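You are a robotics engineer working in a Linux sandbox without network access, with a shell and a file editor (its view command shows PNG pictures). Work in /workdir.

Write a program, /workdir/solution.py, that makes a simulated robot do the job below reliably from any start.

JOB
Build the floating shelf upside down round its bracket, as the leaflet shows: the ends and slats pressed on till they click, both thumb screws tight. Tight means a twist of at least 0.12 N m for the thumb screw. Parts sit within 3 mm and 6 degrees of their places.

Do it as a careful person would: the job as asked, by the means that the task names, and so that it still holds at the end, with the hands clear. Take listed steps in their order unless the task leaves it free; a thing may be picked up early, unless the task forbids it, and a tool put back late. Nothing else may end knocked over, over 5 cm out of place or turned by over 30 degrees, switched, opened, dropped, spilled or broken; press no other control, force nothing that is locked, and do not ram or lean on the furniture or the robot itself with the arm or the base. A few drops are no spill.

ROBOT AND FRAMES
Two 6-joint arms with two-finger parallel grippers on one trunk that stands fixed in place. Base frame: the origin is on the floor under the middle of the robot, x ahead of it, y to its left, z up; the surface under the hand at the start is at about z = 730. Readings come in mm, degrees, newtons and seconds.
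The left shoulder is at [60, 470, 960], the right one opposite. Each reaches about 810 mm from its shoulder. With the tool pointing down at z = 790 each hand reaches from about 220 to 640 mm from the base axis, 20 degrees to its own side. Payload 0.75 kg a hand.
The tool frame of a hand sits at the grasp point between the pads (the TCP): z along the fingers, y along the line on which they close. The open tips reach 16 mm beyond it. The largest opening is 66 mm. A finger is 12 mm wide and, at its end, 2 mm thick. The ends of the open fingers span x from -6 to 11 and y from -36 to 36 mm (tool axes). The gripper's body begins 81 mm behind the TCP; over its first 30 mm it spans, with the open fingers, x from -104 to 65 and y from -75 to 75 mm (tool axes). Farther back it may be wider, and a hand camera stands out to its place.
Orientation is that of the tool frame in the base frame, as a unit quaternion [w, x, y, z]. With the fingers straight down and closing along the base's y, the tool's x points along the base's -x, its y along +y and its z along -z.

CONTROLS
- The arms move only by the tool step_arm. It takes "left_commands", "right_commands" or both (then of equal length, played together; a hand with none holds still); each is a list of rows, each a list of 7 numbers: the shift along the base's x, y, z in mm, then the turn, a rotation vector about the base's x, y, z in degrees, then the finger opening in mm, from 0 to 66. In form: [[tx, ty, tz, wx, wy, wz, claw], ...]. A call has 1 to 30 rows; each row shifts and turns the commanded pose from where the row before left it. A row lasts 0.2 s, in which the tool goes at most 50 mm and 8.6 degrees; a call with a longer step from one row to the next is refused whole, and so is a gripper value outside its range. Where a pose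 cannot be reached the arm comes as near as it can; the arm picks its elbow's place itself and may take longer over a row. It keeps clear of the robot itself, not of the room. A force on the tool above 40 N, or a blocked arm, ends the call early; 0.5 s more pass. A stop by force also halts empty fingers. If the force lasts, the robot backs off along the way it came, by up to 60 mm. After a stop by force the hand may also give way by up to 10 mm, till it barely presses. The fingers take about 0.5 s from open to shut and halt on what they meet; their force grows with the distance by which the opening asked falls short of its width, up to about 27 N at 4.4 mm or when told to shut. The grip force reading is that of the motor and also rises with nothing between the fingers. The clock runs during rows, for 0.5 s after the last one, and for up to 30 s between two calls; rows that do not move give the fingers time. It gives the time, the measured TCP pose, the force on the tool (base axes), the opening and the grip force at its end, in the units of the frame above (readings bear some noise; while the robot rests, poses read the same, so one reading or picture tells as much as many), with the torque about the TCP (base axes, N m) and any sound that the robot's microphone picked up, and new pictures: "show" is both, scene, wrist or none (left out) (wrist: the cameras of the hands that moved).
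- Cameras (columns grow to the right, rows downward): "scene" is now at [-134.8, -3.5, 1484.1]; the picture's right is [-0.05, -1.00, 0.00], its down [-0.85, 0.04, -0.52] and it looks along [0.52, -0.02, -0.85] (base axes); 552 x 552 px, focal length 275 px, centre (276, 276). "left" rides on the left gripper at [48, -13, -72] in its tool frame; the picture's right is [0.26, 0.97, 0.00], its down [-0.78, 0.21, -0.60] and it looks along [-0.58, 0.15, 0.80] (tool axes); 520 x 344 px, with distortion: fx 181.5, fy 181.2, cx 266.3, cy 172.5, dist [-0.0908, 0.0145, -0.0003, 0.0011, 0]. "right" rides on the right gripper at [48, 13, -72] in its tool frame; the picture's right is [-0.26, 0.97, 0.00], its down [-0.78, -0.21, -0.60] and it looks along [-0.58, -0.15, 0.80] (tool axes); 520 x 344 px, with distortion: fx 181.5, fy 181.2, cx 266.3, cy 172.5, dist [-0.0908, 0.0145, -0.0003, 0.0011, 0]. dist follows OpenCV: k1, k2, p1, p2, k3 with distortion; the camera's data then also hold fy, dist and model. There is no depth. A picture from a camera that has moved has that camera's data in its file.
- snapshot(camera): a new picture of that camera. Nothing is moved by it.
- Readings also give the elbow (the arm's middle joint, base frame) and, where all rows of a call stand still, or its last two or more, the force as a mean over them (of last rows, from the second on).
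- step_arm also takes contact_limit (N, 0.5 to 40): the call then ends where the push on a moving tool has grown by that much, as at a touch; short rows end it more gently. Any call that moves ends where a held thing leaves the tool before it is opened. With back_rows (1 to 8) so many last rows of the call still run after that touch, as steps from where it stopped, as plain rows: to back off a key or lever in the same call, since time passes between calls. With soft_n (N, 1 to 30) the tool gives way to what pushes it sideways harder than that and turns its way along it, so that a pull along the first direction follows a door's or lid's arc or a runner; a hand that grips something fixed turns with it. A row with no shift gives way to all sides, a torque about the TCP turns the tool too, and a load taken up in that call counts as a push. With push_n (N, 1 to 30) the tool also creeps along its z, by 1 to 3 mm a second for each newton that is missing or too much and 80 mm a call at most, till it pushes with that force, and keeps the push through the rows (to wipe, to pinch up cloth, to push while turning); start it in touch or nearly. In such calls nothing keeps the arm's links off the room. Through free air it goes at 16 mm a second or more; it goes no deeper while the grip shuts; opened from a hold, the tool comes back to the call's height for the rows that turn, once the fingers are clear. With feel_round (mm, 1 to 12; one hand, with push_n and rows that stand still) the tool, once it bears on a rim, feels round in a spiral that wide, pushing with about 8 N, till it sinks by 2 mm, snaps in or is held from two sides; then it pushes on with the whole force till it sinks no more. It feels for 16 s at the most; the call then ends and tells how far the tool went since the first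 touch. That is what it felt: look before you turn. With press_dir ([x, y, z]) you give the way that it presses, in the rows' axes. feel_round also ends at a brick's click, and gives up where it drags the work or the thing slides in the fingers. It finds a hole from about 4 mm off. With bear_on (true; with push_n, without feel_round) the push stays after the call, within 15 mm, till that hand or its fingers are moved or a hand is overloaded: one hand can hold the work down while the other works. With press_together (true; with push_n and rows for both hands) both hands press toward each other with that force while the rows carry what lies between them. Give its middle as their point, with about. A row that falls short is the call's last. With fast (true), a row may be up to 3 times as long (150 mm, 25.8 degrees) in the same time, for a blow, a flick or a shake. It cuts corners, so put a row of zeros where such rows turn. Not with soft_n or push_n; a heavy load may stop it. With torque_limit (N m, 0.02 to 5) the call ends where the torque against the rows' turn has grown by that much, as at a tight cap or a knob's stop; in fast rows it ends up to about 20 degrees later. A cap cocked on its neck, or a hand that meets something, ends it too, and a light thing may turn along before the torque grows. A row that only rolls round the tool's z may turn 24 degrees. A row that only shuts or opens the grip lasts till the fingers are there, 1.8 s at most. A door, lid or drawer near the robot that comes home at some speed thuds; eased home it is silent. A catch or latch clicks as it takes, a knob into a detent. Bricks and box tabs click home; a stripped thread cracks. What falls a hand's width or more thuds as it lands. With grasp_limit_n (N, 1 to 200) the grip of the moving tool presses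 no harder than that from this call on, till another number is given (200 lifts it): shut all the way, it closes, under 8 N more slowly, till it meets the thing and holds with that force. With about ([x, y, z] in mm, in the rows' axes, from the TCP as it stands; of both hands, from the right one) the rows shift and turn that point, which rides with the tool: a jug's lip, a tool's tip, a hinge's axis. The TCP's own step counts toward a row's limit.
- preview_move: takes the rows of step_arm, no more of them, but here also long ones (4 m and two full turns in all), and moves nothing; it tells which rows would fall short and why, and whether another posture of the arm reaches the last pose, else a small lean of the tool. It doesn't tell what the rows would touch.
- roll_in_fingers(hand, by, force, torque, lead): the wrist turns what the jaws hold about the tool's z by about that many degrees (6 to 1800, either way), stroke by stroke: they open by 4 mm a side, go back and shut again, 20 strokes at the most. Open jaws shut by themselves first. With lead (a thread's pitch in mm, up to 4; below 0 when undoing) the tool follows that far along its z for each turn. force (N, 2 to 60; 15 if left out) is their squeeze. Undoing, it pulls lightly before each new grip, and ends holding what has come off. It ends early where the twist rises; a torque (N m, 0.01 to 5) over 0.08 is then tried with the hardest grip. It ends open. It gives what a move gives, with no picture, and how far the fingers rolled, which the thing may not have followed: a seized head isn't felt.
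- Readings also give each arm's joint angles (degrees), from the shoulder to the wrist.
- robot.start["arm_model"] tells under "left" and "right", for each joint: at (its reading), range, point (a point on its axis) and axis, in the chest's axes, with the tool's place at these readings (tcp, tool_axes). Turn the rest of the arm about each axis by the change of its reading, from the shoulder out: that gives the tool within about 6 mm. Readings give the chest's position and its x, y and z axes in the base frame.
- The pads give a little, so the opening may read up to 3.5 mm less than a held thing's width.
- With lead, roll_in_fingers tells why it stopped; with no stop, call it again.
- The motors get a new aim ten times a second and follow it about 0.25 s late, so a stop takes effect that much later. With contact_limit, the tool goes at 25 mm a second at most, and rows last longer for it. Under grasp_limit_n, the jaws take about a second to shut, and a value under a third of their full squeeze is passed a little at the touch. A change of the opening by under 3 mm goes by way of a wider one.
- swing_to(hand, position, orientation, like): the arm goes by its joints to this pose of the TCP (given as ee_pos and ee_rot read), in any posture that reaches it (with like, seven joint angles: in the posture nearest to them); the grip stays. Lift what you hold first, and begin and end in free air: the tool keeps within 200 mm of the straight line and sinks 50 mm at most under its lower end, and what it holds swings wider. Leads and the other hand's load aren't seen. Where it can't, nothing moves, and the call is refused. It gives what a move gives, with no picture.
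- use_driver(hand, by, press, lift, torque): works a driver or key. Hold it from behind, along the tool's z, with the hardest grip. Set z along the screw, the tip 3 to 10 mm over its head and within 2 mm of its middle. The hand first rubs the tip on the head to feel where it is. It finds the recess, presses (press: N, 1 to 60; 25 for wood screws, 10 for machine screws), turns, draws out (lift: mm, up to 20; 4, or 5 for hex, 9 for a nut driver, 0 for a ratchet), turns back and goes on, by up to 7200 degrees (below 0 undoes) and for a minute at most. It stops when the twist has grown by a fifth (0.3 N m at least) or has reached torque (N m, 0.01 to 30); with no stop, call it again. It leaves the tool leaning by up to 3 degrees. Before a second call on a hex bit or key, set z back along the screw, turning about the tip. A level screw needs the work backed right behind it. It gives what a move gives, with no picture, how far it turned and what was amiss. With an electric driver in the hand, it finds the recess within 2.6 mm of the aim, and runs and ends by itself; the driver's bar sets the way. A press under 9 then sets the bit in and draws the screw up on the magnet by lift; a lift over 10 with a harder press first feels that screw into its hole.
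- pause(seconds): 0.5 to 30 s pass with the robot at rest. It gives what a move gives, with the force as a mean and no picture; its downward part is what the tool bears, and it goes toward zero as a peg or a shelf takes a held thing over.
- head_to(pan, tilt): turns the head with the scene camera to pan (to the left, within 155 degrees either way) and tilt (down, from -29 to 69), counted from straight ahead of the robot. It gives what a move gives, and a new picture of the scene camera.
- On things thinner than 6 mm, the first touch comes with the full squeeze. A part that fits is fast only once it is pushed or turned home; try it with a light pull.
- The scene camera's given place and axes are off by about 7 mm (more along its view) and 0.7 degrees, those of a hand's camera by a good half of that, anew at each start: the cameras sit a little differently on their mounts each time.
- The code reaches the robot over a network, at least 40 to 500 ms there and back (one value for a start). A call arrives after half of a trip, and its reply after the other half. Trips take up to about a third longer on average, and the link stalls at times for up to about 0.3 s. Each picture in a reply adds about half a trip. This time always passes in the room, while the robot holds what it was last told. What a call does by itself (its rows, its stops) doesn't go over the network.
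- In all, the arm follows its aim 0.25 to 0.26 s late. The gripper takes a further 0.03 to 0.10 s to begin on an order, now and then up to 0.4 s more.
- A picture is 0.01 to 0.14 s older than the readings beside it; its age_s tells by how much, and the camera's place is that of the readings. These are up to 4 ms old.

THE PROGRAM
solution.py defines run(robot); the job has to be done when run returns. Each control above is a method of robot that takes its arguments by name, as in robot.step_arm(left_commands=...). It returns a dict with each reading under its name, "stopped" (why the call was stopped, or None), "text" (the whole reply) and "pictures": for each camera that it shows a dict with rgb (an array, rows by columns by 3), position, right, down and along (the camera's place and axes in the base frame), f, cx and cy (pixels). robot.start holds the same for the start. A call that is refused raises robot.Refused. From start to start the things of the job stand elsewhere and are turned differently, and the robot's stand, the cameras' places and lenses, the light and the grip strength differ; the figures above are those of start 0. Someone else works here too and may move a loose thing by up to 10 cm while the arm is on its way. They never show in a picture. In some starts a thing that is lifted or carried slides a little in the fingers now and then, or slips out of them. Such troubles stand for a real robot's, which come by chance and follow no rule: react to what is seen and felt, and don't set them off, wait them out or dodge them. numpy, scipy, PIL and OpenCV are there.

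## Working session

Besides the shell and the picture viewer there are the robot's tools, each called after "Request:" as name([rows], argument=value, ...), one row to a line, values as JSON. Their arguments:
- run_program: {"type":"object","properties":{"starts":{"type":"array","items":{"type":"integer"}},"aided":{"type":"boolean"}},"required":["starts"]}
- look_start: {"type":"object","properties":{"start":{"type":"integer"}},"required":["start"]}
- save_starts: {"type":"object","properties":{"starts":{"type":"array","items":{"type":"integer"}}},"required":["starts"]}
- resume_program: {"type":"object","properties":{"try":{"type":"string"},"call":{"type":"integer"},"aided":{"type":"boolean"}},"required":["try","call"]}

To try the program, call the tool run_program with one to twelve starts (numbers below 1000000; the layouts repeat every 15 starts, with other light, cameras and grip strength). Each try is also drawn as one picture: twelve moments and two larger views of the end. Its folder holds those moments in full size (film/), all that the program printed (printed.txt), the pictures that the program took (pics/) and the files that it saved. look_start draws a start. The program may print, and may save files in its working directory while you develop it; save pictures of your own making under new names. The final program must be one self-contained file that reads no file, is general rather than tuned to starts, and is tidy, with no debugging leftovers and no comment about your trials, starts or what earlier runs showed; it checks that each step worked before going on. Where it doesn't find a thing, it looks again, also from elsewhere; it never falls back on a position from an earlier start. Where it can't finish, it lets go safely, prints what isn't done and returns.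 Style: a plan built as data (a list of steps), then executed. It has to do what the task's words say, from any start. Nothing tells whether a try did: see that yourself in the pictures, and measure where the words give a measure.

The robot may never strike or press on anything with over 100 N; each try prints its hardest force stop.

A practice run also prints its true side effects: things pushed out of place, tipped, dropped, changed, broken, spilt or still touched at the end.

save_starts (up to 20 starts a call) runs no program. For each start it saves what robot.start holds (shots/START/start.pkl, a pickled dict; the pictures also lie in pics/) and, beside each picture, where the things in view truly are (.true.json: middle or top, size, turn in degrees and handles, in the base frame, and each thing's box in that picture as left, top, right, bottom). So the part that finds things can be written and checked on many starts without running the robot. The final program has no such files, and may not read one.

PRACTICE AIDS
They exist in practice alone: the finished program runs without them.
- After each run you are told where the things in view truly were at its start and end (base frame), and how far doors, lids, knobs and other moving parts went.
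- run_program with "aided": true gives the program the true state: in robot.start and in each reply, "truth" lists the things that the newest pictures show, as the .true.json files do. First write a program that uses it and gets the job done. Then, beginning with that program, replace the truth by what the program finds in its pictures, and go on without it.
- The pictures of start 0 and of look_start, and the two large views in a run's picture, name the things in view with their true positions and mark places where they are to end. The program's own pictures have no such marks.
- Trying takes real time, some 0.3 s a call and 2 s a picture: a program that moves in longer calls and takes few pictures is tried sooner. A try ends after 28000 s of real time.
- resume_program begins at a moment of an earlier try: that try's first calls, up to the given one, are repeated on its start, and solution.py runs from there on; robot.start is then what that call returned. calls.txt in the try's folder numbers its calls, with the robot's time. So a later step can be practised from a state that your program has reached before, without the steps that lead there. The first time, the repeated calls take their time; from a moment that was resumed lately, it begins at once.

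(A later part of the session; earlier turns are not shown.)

View /workdir/pics/a.png

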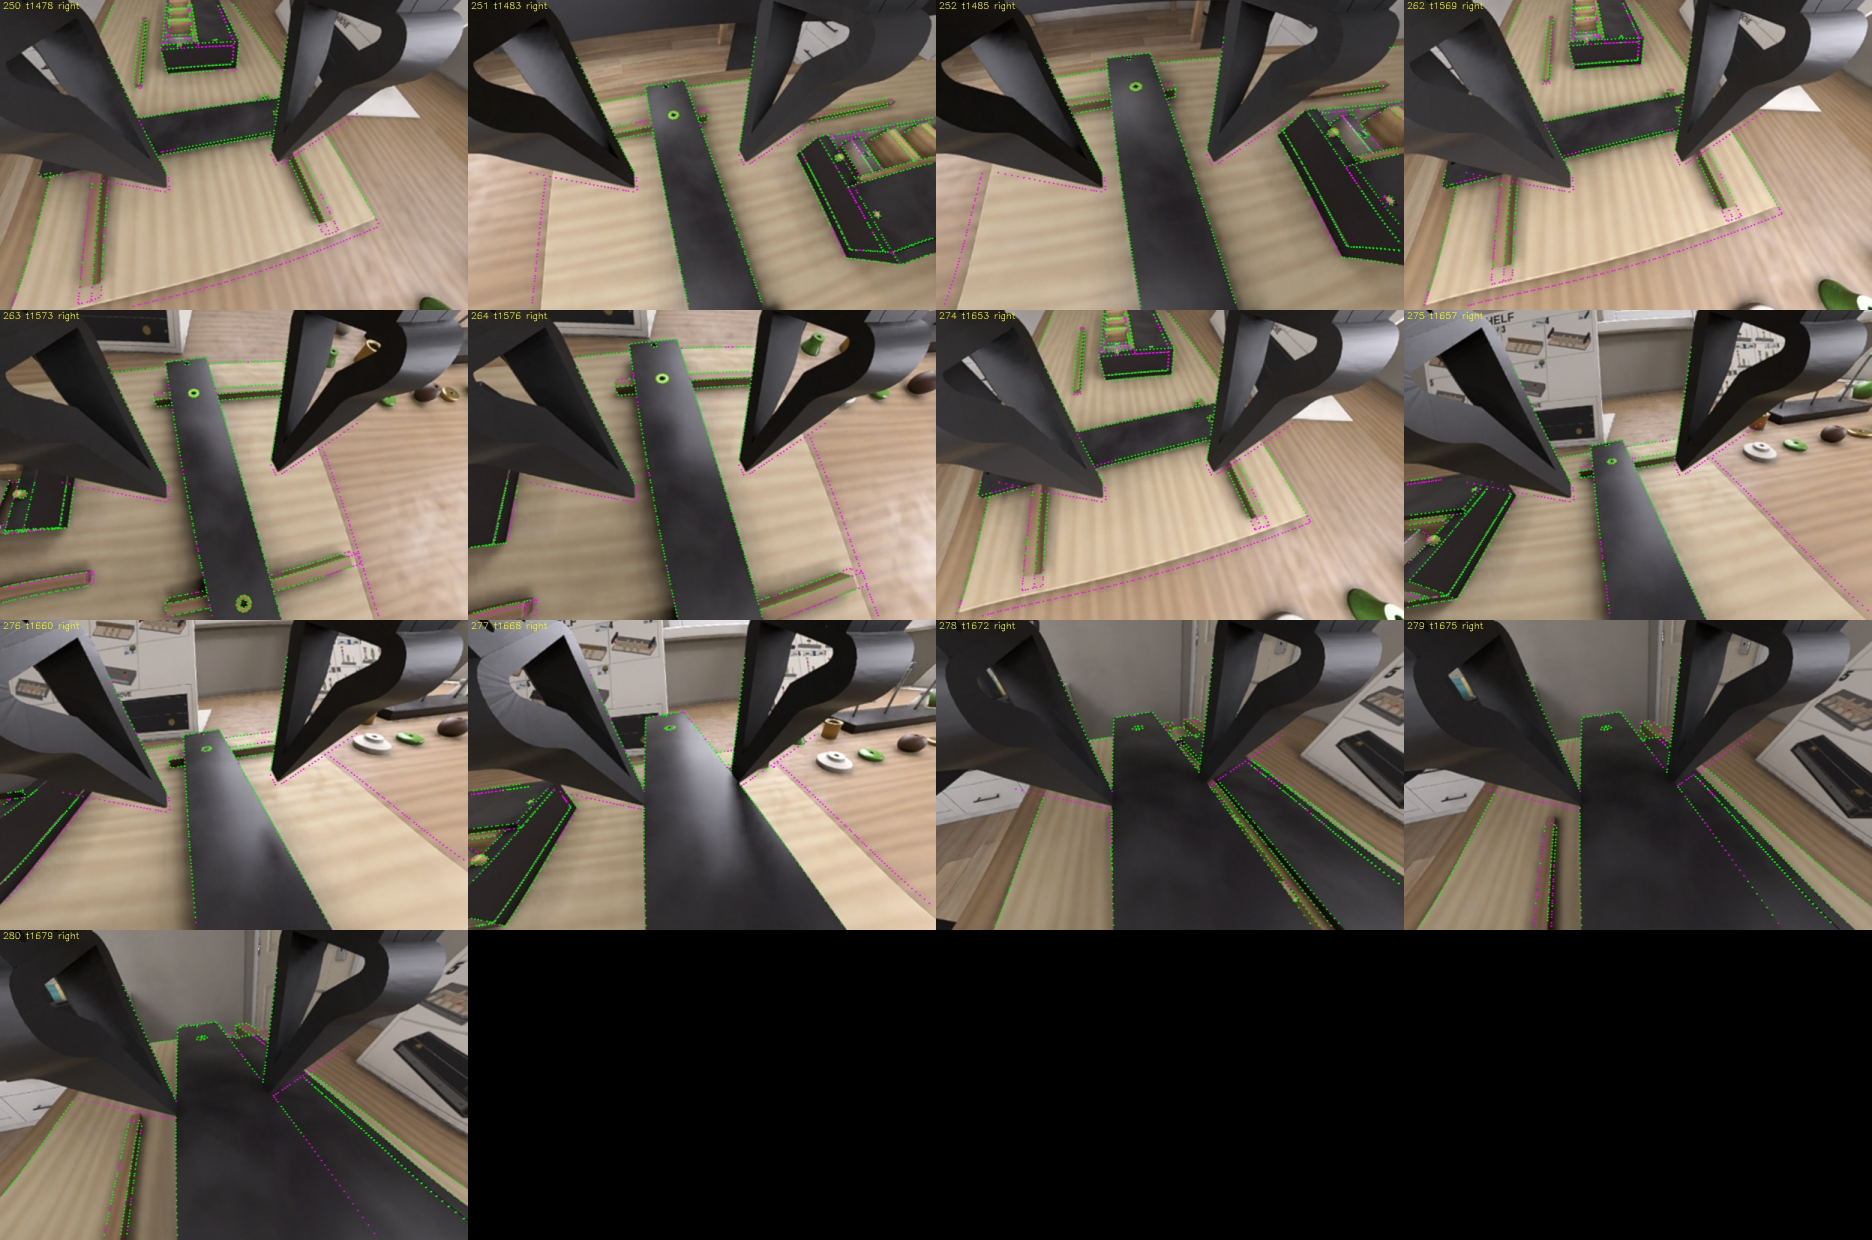

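```bash
cd /workdir; diff -r src_051 src | head -200; grep -n "calibrate" -n src/*.py
```

```text
diff -r src_051/g_scene.py src/g_scene.py
78a79,82
> def fingers_at(link, opening):
>     return [Body(FINGER, [link, Link(finger_pose(side, opening))], 1.0) for side in (-1, 1)]
> 
> 
80c84
<     return [Body(FINGER, [arm.link, Link(finger_pose(side, arm.width))], 1.0) for side in (-1, 1)]
---
>     return fingers_at(arm.link, arm.width)
206a211,224
>     def seek_along(self, views, part):
>         """Tries out moves of a part along its length, after which its long edges still fit. Tells of such a move."""
>         bodies, kept, sizes = self.with_riders(part), part.link.value, part.shape.high - part.shape.low
>         trials = [(agreement(views, *bodies)[0] + 0.06, kept)]
>         for step in fan(15, 32, 49, 66, 83, 100)[1:]:
>             if abs(step) < sizes.max() - 30:
>                 part.link.value = kept @ shift(*step * (sizes == sizes.max()))
>                 Fit(views, bodies, {part.link: part.level_spread(5, 1.2)}).seek(rounds=4, tries=400).refine()
>                 share, count = agreement(views, *bodies)
>                 trials.append((share * count / (count + 4), part.link.value))
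>         part.link.value = max(trials, key=lambda trial: trial[0])[1]
>         say('along', part.name, np.round([score for score, _ in trials], 2), gap(kept, part.link.value))
>         return part.link.value is not kept
> 
215a234,240
>         return view
> 
>     def check_panel(self, arm, size=1.3):
>         """The first look at the panel after the arm was on its way."""
>         view, seen = self.check(arm, self.panel, size), self.panel.pose
>         if self.seek_along([view], self.panel) and norm(gap(seen, self.panel.pose)[:3]) > 8:
>             raise Trouble("the panel has been moved")
diff -r src_051/h_planning.py src/h_planning.py
153a154,160
> def blindness(arm, grasp):
>     """A cost for how little of each of the bracket's arms the hand's camera sees in a grasp."""
>     hand, points = Link(grasp.pose), BRACKET.points[BRACKET.points[:, 0] > -40]
>     view = View(arm.robot.start["pictures"][arm.hand], [hand, arm.mount], [], fingers_at(hand, grasp.width))
>     return sum(np.exp(-10 * view.sees(points[points[:, 1] * y > 0]).mean()) for y in ARMS)
> 
> 
162a170,171
>         if seat and part.shape is BRACKET:
>             self.costs += [[blindness(arm, grasp) for grasp in GRASPS[BRACKET]] for arm in bench.arms]
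diff -r src_051/j_handling.py src/j_handling.py
10a11,15
> def upward(tool):
>     """The steepest way along the pads. On it, open fingers pass a part that leans."""
>     return unit(Z - tool[:3, 1] * tool[2, 1])
> 
> 
33c38
<     A shift along its length shows only from the side, so a part that has moved is seen from there again.
---
>     A shift along its length may show only from the side, so a part that has moved is seen from there again.
38c43,44
<         bench.check(arm, part, 3)
---
>         side_view = bench.check(arm, part, 3)
>         bench.seek_along([side_view], part)
41c47,49
<         bench.check(arm, part, 0.7)
---
>         near_view = bench.check(arm, part, 0.7)
>         for views in ([side_view, near_view], [near_view]):
>             bench.seek_along(views, part)
49c57
<     arm.glide(moved(part.pose @ grasp.pose, 30 * Z + 2 * away), rest=1)
---
>     arm.glide(moved(part.pose @ grasp.pose, 30 * upward(part.pose @ grasp.pose) + 2 * away), rest=1)
53c61
<         arm.glide(moved(target, height * Z), 5)
---
>         arm.glide(moved(target, height * upward(target)), 5)
86c94
<     arm.glide(moved(arm.pose, 45 * Z), 6)
---
>     arm.glide(moved(arm.pose, 45 * upward(arm.pose)), 6)
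112c120
< def check_grip(part, view):
---
> def check_grip(part, view, least=0.35):
115c123
<     if share < 0.35 and count > 80:
---
>     if share < least and count > 80:
diff -r src_051/k_seating.py src/k_seating.py
44c44,45
<         check_grip(self.part, self.check(doubt))
---
>         on_panel = self.base is self.bench.panel
>         check_grip(self.part, self.bench.check_panel(self.arm, doubt) if on_panel else self.check())
124c125
<     bench.check(arm, bench.panel)
---
>     bench.check_panel(arm)
267c268
<             self.job.check()
---
>             check_grip(self.job.part, self.job.check(), 0.45)
396a398
>         self.bench.check_panel(arm)
src/g_scene.py:153:    def calibrate_camera(self, arm):
src/i2_looking.py:67:def calibrate(bench, arm):
src/i2_looking.py:74:                bench.calibrate_camera(arm)
src/i2_looking.py:93:        calibrate(bench, arm)
```

```bash
cd /workdir; cat dev/hold.py; ls runs/052_start6516/pics | head -20; grep -n -i "mount\|calib" runs/052_start6516/printed.txt | head
```

```text
# hold.py RUN hand first last : replays the in-hand tracking of the bracket on raw pictures
import sys,glob,json,types
src=open(sys.argv[5] if len(sys.argv)>5 else '/workdir/solution.py').read(); exec(src)
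np.set_printoptions(precision=1,suppress=True,linewidth=200)
run_,hand,a,b=sys.argv[1],sys.argv[2],int(sys.argv[3]),int(sys.argv[4])
fs=sorted(glob.glob(f'/workdir/runs/{run_}/pics/*.png'),key=lambda f:int(f.split('/')[-1].split('_')[0]))
def pic(f):
    d=json.load(open(f[:-3]+'json')); d['rgb']=cv2.imread(f)[...,::-1].copy(); return d
s=SIDES[hand]
M=pose(squared(np.array([[0.26*s,0.97,0],[-0.78,0.21*s,-0.6],[-0.58,0.15*s,0.8]]).T),(48,-13*s,-72))
arm=types.SimpleNamespace(link=Link(np.eye(4)),mount=Link(M),width=10)
def view(f,bodies,w): arm.width=w; return View(pic(f),[arm.link,arm.mount],bodies,fingers_of(arm))
cal=[f for f in fs[3:] if hand in f][:3]
Fit([view(f,[],w) for f,w in zip(cal,(10,30,66))],None,{arm.mount:MOUNT_SPREAD}).seek().refine((2,1.3,.8))
print('mount',gap(M,arm.mount.value))
p=Part('bracket',BRACKET); p.on=arm; best=[]
for g in GRASPS[BRACKET]:
    p.grasp=g; p.link.value=inverse(g.pose); v=view(fs[a],[p],2.8); Bench.check_hold(v,p); best.append((agreement([v],p)[0]-norm(gap(inverse(g.pose),p.link.value))/200,g,p.link.value))
_,p.grasp,p.link.value=max(best,key=lambda x:x[0]); print('grasp',gap(np.eye(4),p.grasp.pose@PINCH),tilt(p.grasp.pose))
def draw(v,s=1.2):
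    im=cv2.resize(np.ascontiguousarray(v.rgb[...,::-1]),None,fx=s,fy=s,interpolation=cv2.INTER_CUBIC)
    for m in gather([v],None,2,4):
        hit=(m.strength*np.exp(-.5*(m.offsets/.9)**4)).max(1)
        for q,h in zip(m.pixels,hit): cv2.circle(im,tuple(np.int32(((q+.5)*s-.5)*16)),12,(0,255,0) if h>.3 else (255,0,255),-1,cv2.LINE_AA,4)
    return np.ascontiguousarray(im[::-1,::-1])
ims=[]
for k in range(a,b+1):
    if hand not in fs[k]: continue
    v=view(fs[k],[p],2.8); Bench.check_hold(v,p)
    print(k,'%.2f/%d'%agreement([v],p),gap(np.eye(4),inverse(PINCH)@p.link.value@p.grasp.pose@PINCH))
    ims.append(draw(v)); cv2.putText(ims[-1],str(k),(4,14),0,.5,(0,255,255),1)
ims=ims[::max(1,len(ims)//9)][:9]; ims+=[0*ims[0]]*(-len(ims)%3)
cv2.imwrite('/workdir/pics/a.png',np.vstack([np.hstack(ims[k:k+3]) for k in range(0,len(ims),3)]))
000_left.json
000_left.png
000_right.json
000_right.png
000_scene.json
000_scene.png
006_scene.json
006_scene.png
011_left.json
011_left.png
013_left.json
013_left.png
015_left.json
015_left.png
016_left.json
016_left.png
019_left.json
019_left.png
021_left.json
021_left.png
```

```bash
cd /workdir; sed -n 55,260p src/g_scene.py; sed -n 55,100p src/i2_looking.py
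```

```text
    def loose_spread(self, size):
        """A spread for a part that is not held. Unless it rests on a face, it may lean and rise too."""
        leans = all(norm(self.pose[2, :3] - face[2, :3]) > 1e-4 for face, _ in RESTS[self.shape])
        return self.level_spread(size, size, 0.4 * size * leans, 0.4 * size * leans)

    def held_spread(self, size):
        """A spread between the fingers, where a part slides and swings more than it twists."""
        spread = np.array([size, 0.2, size, 0.4 + self.grasp.droop * size, 1.5 * size, 0.4])
        return seen_from(inverse(self.link.value) @ PINCH, spread)

    def square_to_pads(self, share=1.0):
        """Takes a held part to lie flat and in the middle between the pads."""
        now, meant = inverse(self.link.value) @ PINCH, self.grasp.pose @ PINCH
        closing = meant[:3, 1]
        swing = np.degrees(np.cross(now[:3, 1], closing)) * (0 if self.grasp.droop else share)
        place = now[:3, 3] + closing * (closing @ (meant - now)[:3, 3]) * share
        self.link.value = PINCH @ inverse(pose(rotation_of(swing) @ now[:3, :3], place))


def clearance(body, points):
    """How far each of some points lies outside a body."""
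    return body.shape.clearance(carry(inverse(body.pose), points))


def fingers_at(link, opening):
    return [Body(FINGER, [link, Link(finger_pose(side, opening))], 1.0) for side in (-1, 1)]


def fingers_of(arm):
    return fingers_at(arm.link, arm.width)


class Bench:
    """The arms, the board with its block for the screws, and the parts."""

    def __init__(self, robot):
        self.robot, self.random, self.surveys = robot, np.random.default_rng(0), 0
        self.left, self.right = self.arms = [Arm(robot, hand) for hand in SIDES]
        self.left.other, self.right.other = self.right, self.left
        self.forget()

    def forget(self):
        self.kit = [Part(name, shape) for name, shape, count in KIT for _ in range(count)]
        self.board, self.block, self.target = Part("board", BOARD), Part("block", BLOCK), None
        [self.panel], [self.bracket], [self.drilled] = map(self.missing, ("panel", "bracket", "drilled slat"))
        self.leg, self.failed_legs, self.searches, self.tries, self.knocked = None, [], 0, collections.Counter(), False

    @property
    def trunk(self):
        """The pose of the robot's own stand, as the arms' errors put it."""
        left, right = (arm.errors[6:9] for arm in self.arms)
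        return shift(*(left + right) / 2) @ turn(Z, np.degrees((right - left)[0] / 940))

    @property
    def parts(self):
        return [part for part in self.kit if part.found and (self.panel.found or part.on is not self.panel)]

    @property
    def bodies(self):
        return [body for body in (self.board, self.block, *self.parts) if body.found and self.board.found]

    @property
    def clicks(self):
        """How many parts were heard to click on, less those that were heard to pop off."""
        return self.left.clicks + self.right.clicks

    @property
    def seated(self):
        return [part for part in self.kit if part.seat is not None]

    @property
    def clicked(self):
        return [part for part in self.kit if part.fast and part.shape in (END, *SLATS)]

    def with_riders(self, part):
        return [body for body in self.bodies if part.link in body.chain]

    def missing(self, name=None):
        return [part for part in self.kit if not part.found and name in (None, part.name)]

    def loose(self, name=None):
        """The parts that are still to be taken."""
        return [part for part in self.parts if part is not self.panel and part.seat is None
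                and not isinstance(part.on, Arm) and name in (None, part.name)]

    def unsteady(self):
        """The loose parts, and the ribs as long as no spar holds them."""
        seated = [part for part in self.parts if part.seat is not None]
        return self.loose() + seated * all(part.shape is RIB for part in seated)

    def part_in(self, seat):
        return next((part for part in self.kit if part.seat is seat), None)

    def view(self, arm):
        picture = self.robot.snapshot(camera=arm.hand)["pictures"][arm.hand]
        fingers = fingers_of(arm) + (fingers_of(arm.other) if arm.other.held else [])
        return View(picture, [arm.link, arm.mount], self.bodies, fingers)

    def calibrate_camera(self, arm):
        """Finds where the camera sits on the hand, from the edges of the fingers."""
        views = []
        for opening in (10, 30, FULL_OPENING):
            arm.grip(opening)
            views.append(self.view(arm))
            views[-1].bodies = views[-1].fingers
        Fit(views, None, {arm.mount: MOUNT_SPREAD}).seek().refine((2.0, 1.3, 0.8))

    def look(self, arm, sought=None, view=None):
        """Corrects the arm and the parts by a new picture. Sought parts (part: spread) may be far off."""
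        view, sought = view or self.view(arm), sought or {}
        spreads = {arm.link: arm.spread()}
        spreads.update({body.link: body.level_spread(0.5, 0.4) for body in self.bodies[1:] if body.on is None})
        spreads.update({part.link: spread for part, spread in sought.items()})
        if arm.held:
            self.check_hold(view, arm.held)
        fit = Fit([view], [body for body in self.bodies if body is not arm.held], spreads)
        if norm(spreads[arm.link][3:]).max() > 0.4:
            fit.seek([arm.link], [body for body in fit.bodies if body not in sought])
        for part in sought:
            fit.seek([part.link], self.with_riders(part))
        arm.learn(fit.refine().doubt(arm.link))
        self.count_absences(view)
        return view

    def count_absences(self, view):
        """Counts for each unsteady part the pictures in a row that should show it well and do not."""
        for part in self.unsteady():
            if norm(part.middle - view.pose[:3, 3]) < 300:
                share, count = agreement([view], part)
                if count > 0.15 * len(part.shape.points):
                    part.absences = 0 if share > 0.42 else part.absences + (share < 0.3)

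    @staticmethod
    def check_hold(view, part):
        """Follows a part in the fingers, and takes it to have slid only if that fits clearly better."""
        part.square_to_pads(0.5)
        before = part.link.value
        Fit([view], [part], {part.link: part.held_spread(0.25)}).refine()
        for size, doubtful in ((2.5, 1.0), (5.0, 0.55)):
            kept, (score, count) = part.link.value, agreement([view], part)
            if score < doubtful:
                part.link.value = before
                Fit([view], [part], {part.link: part.held_spread(size)}).seek()
                Fit([view], [part], {part.link: part.held_spread(0.4)}).refine()
                if agreement([view], part)[0] < score + max(0.02 * size, 5 / (count + 1)):
                    part.link.value = kept

    def refit(self, views, part, spread, gain=0.06):
        """Seeks a part farther off, and moves it only if that fits better by some gain. Tells whether it did."""
        bodies, kept = self.with_riders(part), part.link.value
        score = agreement(views, *bodies)[0]
        Fit(views, bodies, {part.link: spread}).seek().refine()
        if agreement(views, *bodies)[0] < score + gain:
            part.link.value = kept
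        return part.link.value is not kept

    def seek_along(self, views, part):
        """Tries out moves of a part along its length, after which its long edges still fit. Tells of such a move."""
        bodies, kept, sizes = self.with_riders(part), part.link.value, part.shape.high - part.shape.low
        trials = [(agreement(views, *bodies)[0] + 0.06, kept)]
        for step in fan(15, 32, 49, 66, 83, 100)[1:]:
            if abs(step) < sizes.max() - 30:
                part.link.value = kept @ shift(*step * (sizes == sizes.max()))
                Fit(views, bodies, {part.link: part.level_spread(5, 1.2)}).seek(rounds=4, tries=400).refine()
                share, count = agreement(views, *bodies)
                trials.append((share * count / (count + 4), part.link.value))
        part.link.value = max(trials, key=lambda trial: trial[0])[1]
        say('along', part.name, np.round([score for score, _ in trials], 2), gap(kept, part.link.value))
        return part.link.value is not kept

    def check(self, arm, part, size=1.3):
        """Looks at a part, which may have been pushed."""
        view, bodies = self.look(arm, {part: part.loose_spread(size)}), self.with_riders(part)
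        if self.refit([view], part, part.level_spread(9, 3)):
            view = self.look(arm, {part: part.loose_spread(1.3)})
        share, count = agreement([view], part)
        if max(share, agreement([view], *bodies)[0]) < 0.36 and count > 0.1 * len(part.shape.points):
            part.lose()
            raise Trouble(f"the {part.name} is not where it was")
        return view

    def check_panel(self, arm, size=1.3):
        """The first look at the panel after the arm was on its way."""
        view, seen = self.check(arm, self.panel, size), self.panel.pose
        if self.seek_along([view], self.panel) and norm(gap(seen, self.panel.pose)[:3]) > 8:
            raise Trouble("the panel has been moved")
        return view
    chart = Chart([view], (150, 900, -800, 800), 4)
    anywhere = np.ones(chart.grid.shape[:2], bool)
    panel.put(chart.matches(PANEL, shift(z=BOARD_Z), range(0, 360, 2), anywhere, 1)[0][1])
    under = (abs(chart.grid - panel.pose[:2, 3]) < (150, 250)).all(-1)
    board.put(chart.matches(STOCKED, shift(z=BOARD_Z), range(-25, 26), under, 1)[0][1])
    view.bodies = [Body(STOCKED, board.chain), panel]
    Fit([view], None, {body.link: (4, 4, 0, 0, 0, 1) for body in (board, panel)}).seek().refine()
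    say('scene', board.pose[:3, 3], heading(board.pose), panel.pose[:3, 3], agreement([view], panel))
    if agreement([view], panel)[0] < 0.5:
        raise Trouble("the head's camera does not show the panel")


def calibrate(bench, arm):
    """Has a hand find its camera's place, and then its own from three pictures of the panel."""
    side, shots, board, panel = SIDES[arm.hand], [], bench.board, bench.panel
    for way, aside in ((-side * Y, 60), (unit(X - side * Y), 130), (X, 60)):
        point = carry(panel.pose, (-40, aside * side, 0)) + bench.random.uniform(-15, 15, 3)
        if look_from(bench, arm, point, toward(way), 250, 60, 30):
            if not shots:
                bench.calibrate_camera(arm)
            shots.append((arm.joints, arm.link, bench.view(arm)))
    before = board.link.value, panel.link.value
    for order in itertools.permutations(shots):
        arm.forget()
        board.link.value, panel.link.value = before
        for arm.joints, arm.link, view in order:
            arm.link.value = arm.true_pose(arm.joints)
            bench.look(arm, {board: board.level_spread(3, 0.7)}, view)
        arm.read(arm.reply)
        if min((agreement([view], panel)[0] for *_, view in shots), default=0) > 0.55:
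            return
    raise Trouble(f"the {arm.hand} hand's pictures do not fit the panel")


def get_bearings(bench):
    """Finds the board and the panel, and how wrong each arm's readings are."""
    find_board(bench)
    for arm in bench.arms:
        calibrate(bench, arm)
    bench.block.put(bench.board.pose @ BLOCK_PLACE)
    bench.surveys += 1


def overview(bench):
    """Pictures from above the whole board, never twice from the same places."""
    views, stations = [], carry(bench.board.pose, STATIONS + bench.random.uniform(-20, 20, np.shape(STATIONS)))
```

```bash
cd /workdir; cat src/d_vision.py; head -30 runs/052_start6516/printed.txt
```

```text
# ---------------------------------------------------------------- fitting edge models to pictures

MARK_SPACING = 4.0
EDGE_WORTH = 24.0


class Body:
    """A shape at the end of a chain of links."""

    def __init__(self, shape, chain, grow=-0.1):
        self.shape, self.chain, self.grow = shape, tuple(chain), grow

    @property
    def pose(self):
        return end_of(self.chain)


class View:
    """A picture, the chain of links that places its camera, and the bodies that it may show."""

    def __init__(self, picture, chain, bodies, fingers=()):
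        self.rgb, self.chain, self.fingers = picture["rgb"], tuple(chain), list(fingers)
        self.bodies = [*bodies, *fingers]
        self.focal = np.array([picture["f"], picture.get("fy", picture["f"])])
        self.centre = np.array([picture["cx"], picture["cy"]]) - 0.5
        self.dist = np.array(picture.get("dist", np.zeros(5)), float)
        self.size = np.array(self.rgb.shape[1::-1])
        self._slopes = None

    @property
    def pose(self):
        return end_of(self.chain)

    @property
    def slopes(self):
        """Colour gradients along x and y, and the brightness against which they count."""
        if self._slopes is None:
            image = cv2.GaussianBlur(self.rgb.astype(np.float32), (0, 0), 0.6)
            scale = 1 / (cv2.GaussianBlur(image.mean(2), (0, 0), 3) + 40)
            self._slopes = (cv2.Scharr(image, -1, 1, 0) / 32, cv2.Scharr(image, -1, 0, 1) / 32, scale)
        return self._slopes

    def project(self, local):
        """The pixels of points given in the camera's frame."""
        depth = np.maximum(local[..., 2], 1.0)
        x, y = local[..., 0] / depth, local[..., 1] / depth
        k1, k2, p1, p2, k3 = self.dist
        r2 = np.minimum(x * x + y * y, 6)
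        gain = 1 + r2 * (k1 + r2 * (k2 + r2 * k3))
        return np.stack([x * gain + 2 * p1 * x * y + p2 * (r2 + 2 * x * x),
                         y * gain + p1 * (r2 + 2 * y * y) + 2 * p2 * x * y], -1) * self.focal + self.centre

    def pixels(self, points):
        return self.project(carry(inverse(self.pose), points))

    def rays(self, pixels):
        """The directions, in the base frame, in which these pixels look."""
        matrix = np.array([[self.focal[0], 0, self.centre[0]], [0, self.focal[1], self.centre[1]], [0, 0, 1]])
        flat = cv2.undistortPoints(np.array(pixels, float).reshape(-1, 1, 2), matrix, self.dist)[:, 0]
        return unit(np.c_[flat, np.ones(len(flat))]) @ self.pose[:3, :3].T

    def sees(self, points, own=None, border=3):
        """Whether each point is in the picture with no body in front of it."""
        camera = self.pose
        local = carry(inverse(camera), points)
        pixels = self.project(local)
        seen = (local[:, 2] > 12) & (pixels > border).all(1) & (pixels < self.size - 1 - border).all(1)
        for body in self.bodies:
            if seen.any():
                back = inverse(body.pose)
                grow = -0.1 if body is own else body.grow
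                seen[seen] = ~body.shape.hides(carry(back, camera[:3, 3]), carry(back, points[seen]), grow)
        return seen

    def profiles(self, pixels, normals, reach):
        """How strongly an edge runs across each normal, at each pixel's distance along it."""
        along_x, along_y, scale = self.slopes
        offsets = np.arange(-reach, reach + 1, dtype=np.float32)
        line = (pixels[:, None] + normals[:, None] * offsets[:, None]).astype(np.float32)
        tangent = (normals[:, None, ::-1] * (-1, 1)).astype(np.float32)
        grids = [line + tangent * side for side in (-1.5, 0, 1.5)]
        gx = sum(cv2.remap(along_x, grid, None, cv2.INTER_LINEAR) for grid in grids) / 3
        gy = sum(cv2.remap(along_y, grid, None, cv2.INTER_LINEAR) for grid in grids) / 3
        nx, ny = normals[:, None, :1], normals[:, None, 1:]
        across, along = norm(gx * nx + gy * ny), norm(gy * nx - gx * ny)
        return np.maximum(across - 0.7 * along, 0), cv2.remap(scale, line, None, cv2.INTER_LINEAR)


class Marks:
    """The points on a body's edges that a view should show, and the edges found near them."""

    def __init__(self, view, body, reach, spacing=MARK_SPACING):
        self.view, self.body = view, body
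        place, camera = body.pose, view.pose
        points, steps, owners = body.shape.marks(carry(inverse(place), camera[:3, 3]))
        relative = inverse(camera) @ place
        ends = [view.project(carry(relative, points + steps * side)) for side in (-0.5, 0.5)]
        run = ends[1] - ends[0]
        keep = np.diff(np.floor(np.cumsum(np.minimum(norm(run), spacing)) / spacing + 1e-6), prepend=0) > 0
        keep[keep] = view.sees(carry(place, points[keep]), body)
        self.points, self.count, self.reach = points[keep], int(keep.sum()), reach
        if not self.count:
            return
        # The marks of one edge err together, so a long edge counts for little more than a short one.
        self.weights = 1 / (1 + np.bincount(owners[keep])[owners[keep]] * spacing / EDGE_WORTH)
        self.pixels = view.project(carry(relative, self.points))
        self.normals = unit(run[keep][:, ::-1] * (-1, 1))
        power, scale = view.profiles(self.pixels, self.normals, reach + 1)
        before, middle, after = power[:, :-2], power[:, 1:-1], power[:, 2:]
        peak = (middle > before) & (middle >= after)
        self.offsets = np.arange(-reach, reach + 1) + peak * (after - before) / (
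            2 * np.maximum(2 * middle - before - after, 1e-6))
        contrast = (middle * scale[:, 1:-1]) ** 2
        self.strength = peak * contrast / (contrast + 0.045 ** 2)

    def linearise(self, columns):
        """Each mark's shift along its normal so far, and its rate for each free link."""
        camera = self.view.pose
        world = carry(self.body.pose, self.points)
        local = carry(inverse(camera), world)
        here = self.view.project(local)
        slope = np.stack([((self.view.project(local + 0.01 * axis) - here) * self.normals).sum(1)
                          for axis in (X, Y, Z)], 1) * 100 @ camera[:3, :3].T
        rates = np.zeros((self.count, 6 * len(columns)))
        for chain, sign in ((self.body.chain, 1), (self.view.chain, -1)):
            frame = np.eye(4)
            for link in chain:
                frame = frame @ link.value
                if link in columns:
                    pull = slope @ frame[:3, :3]
                    lever = np.radians(np.cross(carry(inverse(frame), world), pull))
                    rates[:, 6 * columns[link]:6 * columns[link] + 6] += sign * np.c_[pull, lever]
        return ((here - self.pixels) * self.normals).sum(1), rates

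    def match(self, position, blur):
        """The miss to the likeliest edge for each mark, and the trust in it."""
        misses = self.offsets - position[:, None]
        weights = self.strength * np.exp(-0.5 * (misses / blur) ** 2)
        rows, best = np.arange(self.count), weights.argmax(1)
        return misses[rows, best], weights[rows, best] / (weights.sum(1) + 0.3)


def gather(views, bodies, reach, spacing=MARK_SPACING):
    found = [Marks(view, body, reach, spacing) for view in views for body in view.bodies
             if bodies is None or body in bodies]
    return [marks for marks in found if marks.count]


def agreement(views, *bodies):
    """The share of some bodies' visible edge marks that lie on edges, and their number."""
    found = gather(views, bodies, 2)
    hits = sum((marks.strength * np.exp(-0.5 * (marks.offsets / 1.2) ** 4)).max(1) @ marks.weights for marks in found)
    return hits / (sum(marks.weights.sum() for marks in found) + 1e-9), sum(marks.count for marks in found)


def as_matrix(spread):
    """A spread is six standard deviations, or a matrix whose columns are the likely steps."""
    spread = np.array(spread, float)
    return spread if spread.ndim == 2 else np.diag(spread)[:, spread > 0]


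def seen_from(frame, spread):
    """A spread that is given in the axes of a frame, in those of the frame's parent."""
    axes = frame[:3, :3]
    lever = np.radians(np.cross(frame[:3, 3], axes.T).T)
    return np.block([[axes, lever], [np.zeros((3, 3)), axes]]) @ as_matrix(spread)


class Fit:
    """Moves the links of spreads (link: its spread) to where the bodies' edges fit the views."""

    def __init__(self, views, bodies, spreads):
        self.views, self.bodies = views, bodies
        self.columns = {link: k for k, link in enumerate(spreads)}
        self.priors = {link: link.value for link in spreads}
        self.scale = block_diag(*map(as_matrix, spreads.values()))
        self.guess = np.zeros(self.scale.shape[1])
        self.covariance = np.eye(len(self.guess))

    def adopt(self, guess):
        self.guess = guess
        for link, step in zip(self.columns, (self.scale @ guess).reshape(-1, 6)):
            link.value = self.priors[link] @ twist(step)

    def doubt(self, link):
        """The covariance that is left for a link."""
        scale = self.scale[6 * self.columns[link]:][:6]
        return scale @ self.covariance @ scale.T

    def seek(self, links=None, bodies=None, rounds=7, tries=1200):
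        """A random search that narrows down from round to round, for some links by some bodies."""
        bodies = bodies or self.bodies
        found = gather(self.views, bodies, 1, 6)
        if not found:
            return self
        chosen = np.repeat([link in (links or self.columns) for link in self.columns], 6)
        chosen = np.eye(len(self.guess))[:, self.scale[chosen].any(0)]
        rates = np.concatenate([marks.linearise(self.columns)[1] for marks in found]) @ self.scale @ chosen
        reach = int(np.clip(3 * np.percentile(norm(rates), 80), 4, 45))
        peaks = np.zeros((len(rates), 4 * reach + 5), np.float32)
        row = 0
        for marks in gather(self.views, bodies, reach, 6):
            cells = np.round(2 * (marks.offsets + reach + 1)).astype(int)
            np.add.at(peaks, (row + np.arange(marks.count)[:, None], cells), marks.strength)
            row += marks.count
        keep = np.unique(np.linspace(0, len(rates) - 1, 500).astype(int))
        rates, peaks = rates[keep].astype(np.float32), peaks[keep]
        weights = np.concatenate([marks.weights for marks in found]).astype(np.float32)
        total, weights = weights.sum(), weights[keep] / weights[keep].sum()
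        starts, free = np.arange(len(peaks)) * peaks.shape[1], chosen.shape[1]
        random = np.random.default_rng(0)
        guesses = np.r_[np.zeros((1, free)), random.normal(size=(3 * tries, free)) * 1.2]
        for blur in np.geomspace(max(reach / 9, 1.2), 0.9, rounds):
            kernel = cv2.getGaussianKernel(2 * int(6 * blur) + 1, 2 * blur).astype(np.float32)
            field = cv2.filter2D(peaks, -1, kernel.T / kernel.max(), borderType=cv2.BORDER_CONSTANT)
            field = field / (1 + 0.5 * field)
            field -= 0.6 * cv2.blur(field, (int(16 * blur) | 1, 1))
            cells = (2 * (guesses.astype(np.float32) @ rates.T + reach + 1) + 0.5).astype(int)
            scores = field.ravel()[cells.clip(0, peaks.shape[1] - 1) + starts] @ weights
            unlikely = ((guesses + self.guess @ chosen) ** 2).sum(1) / (3 * total)
            elite = guesses[np.argsort(unlikely - scores)[:tries // 20]]
            spread = np.linalg.inv(rates.T * weights @ rates / (0.6 * blur) ** 2 + 4 * np.eye(free))
            steps = random.normal(size=(tries, free)) @ np.linalg.cholesky(spread).T
            guesses = np.r_[elite, elite[(random.random(tries) ** 2 * len(elite)).astype(int)] + steps]
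        self.adopt(self.guess + chosen @ elite[0])
        return self

    def refine(self, blurs=(1.3, 0.8)):
        """Least squares on the edges nearest the marks."""
        for blur in blurs:
            found = gather(self.views, self.bodies, int(2.5 * blur + 1.5))
            for _ in range(3):
                normal, pull = np.eye(len(self.guess)), -self.guess
                for marks in found:
                    position, rates = marks.linearise(self.columns)
                    rates = rates @ self.scale
                    miss, trust = marks.match(position, blur)
                    trust = 2 * trust * marks.weights / max(blur, 0.8) ** 2
                    normal += rates.T @ (rates * trust[:, None])
                    pull += rates.T @ (miss * trust)
                self.adopt(self.guess + np.linalg.solve(normal, pull))
        self.covariance = np.linalg.inv(normal)
        return self
Could not set the spar across the ribs: the spar is not where it was
Could not set the spar across the ribs: the left arm was stopped: stopped in row 10 (left hand): the held thing left the tool; the commanded pose is now the measured one
Could not slide the bracket through the spar: propped on purpose
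Could not slide the bracket through the spar: the bracket's arms did not go through the windows
While freeing a hand: the bracket is not where it was
Could not set the plain slat on its dowels: the right arm was stopped: stopped in row 2 (right hand): the held thing left the tool; the commanded pose is now the measured one
Could not set the drilled slat on its dowels: the drilled slat is not where it was
Could not set the drilled slat on its dowels: the right arm was stopped: stopped in row 8 (right hand): the held thing left the tool; the commanded pose is now the measured one
Could not set the drilled slat on its dowels: the right arm was stopped: stopped in row 9 (right hand): the held thing left the tool; the commanded pose is now the measured one
Could not set the drilled slat on its dowels: the right arm was stopped: stopped in row 3 (right hand): the held thing left the tool; the commanded pose is now the measured one
Could not make sure of the panel's place: the panel is not where it was
Could not line the bracket up: there is no room for the fingers round the bracket
Could not line the bracket up: no hand reaches the bracket
Could not line the bracket up: no hand reaches the bracket
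Could not line the bracket up: no hand reaches the bracket
Could not set the drilled slat on its dowels: the right arm was stopped: stopped in row 4 (right hand): the held thing left the tool; the commanded pose is now the measured one
Could not set the drilled slat on its dowels: the right arm was stopped: stopped in row 8 (right hand): the held thing left the tool; the commanded pose is now the measured one
Could not set the drilled slat on its dowels: the drilled slat has shifted in the fingers
Could not set the drilled slat on its dowels: the right arm was stopped: stopped in row 7 (right hand): the held thing left the tool; the commanded pose is now the measured one
Could not make sure of the panel's place: the panel is not where it was
Not done: set the drilled slat on its dowels; press the drilled slat till it clicks; push the bracket flush; put the right thumb screw in; tighten the right thumb screw; put the left thumb screw in; tighten the left thumb screw
```

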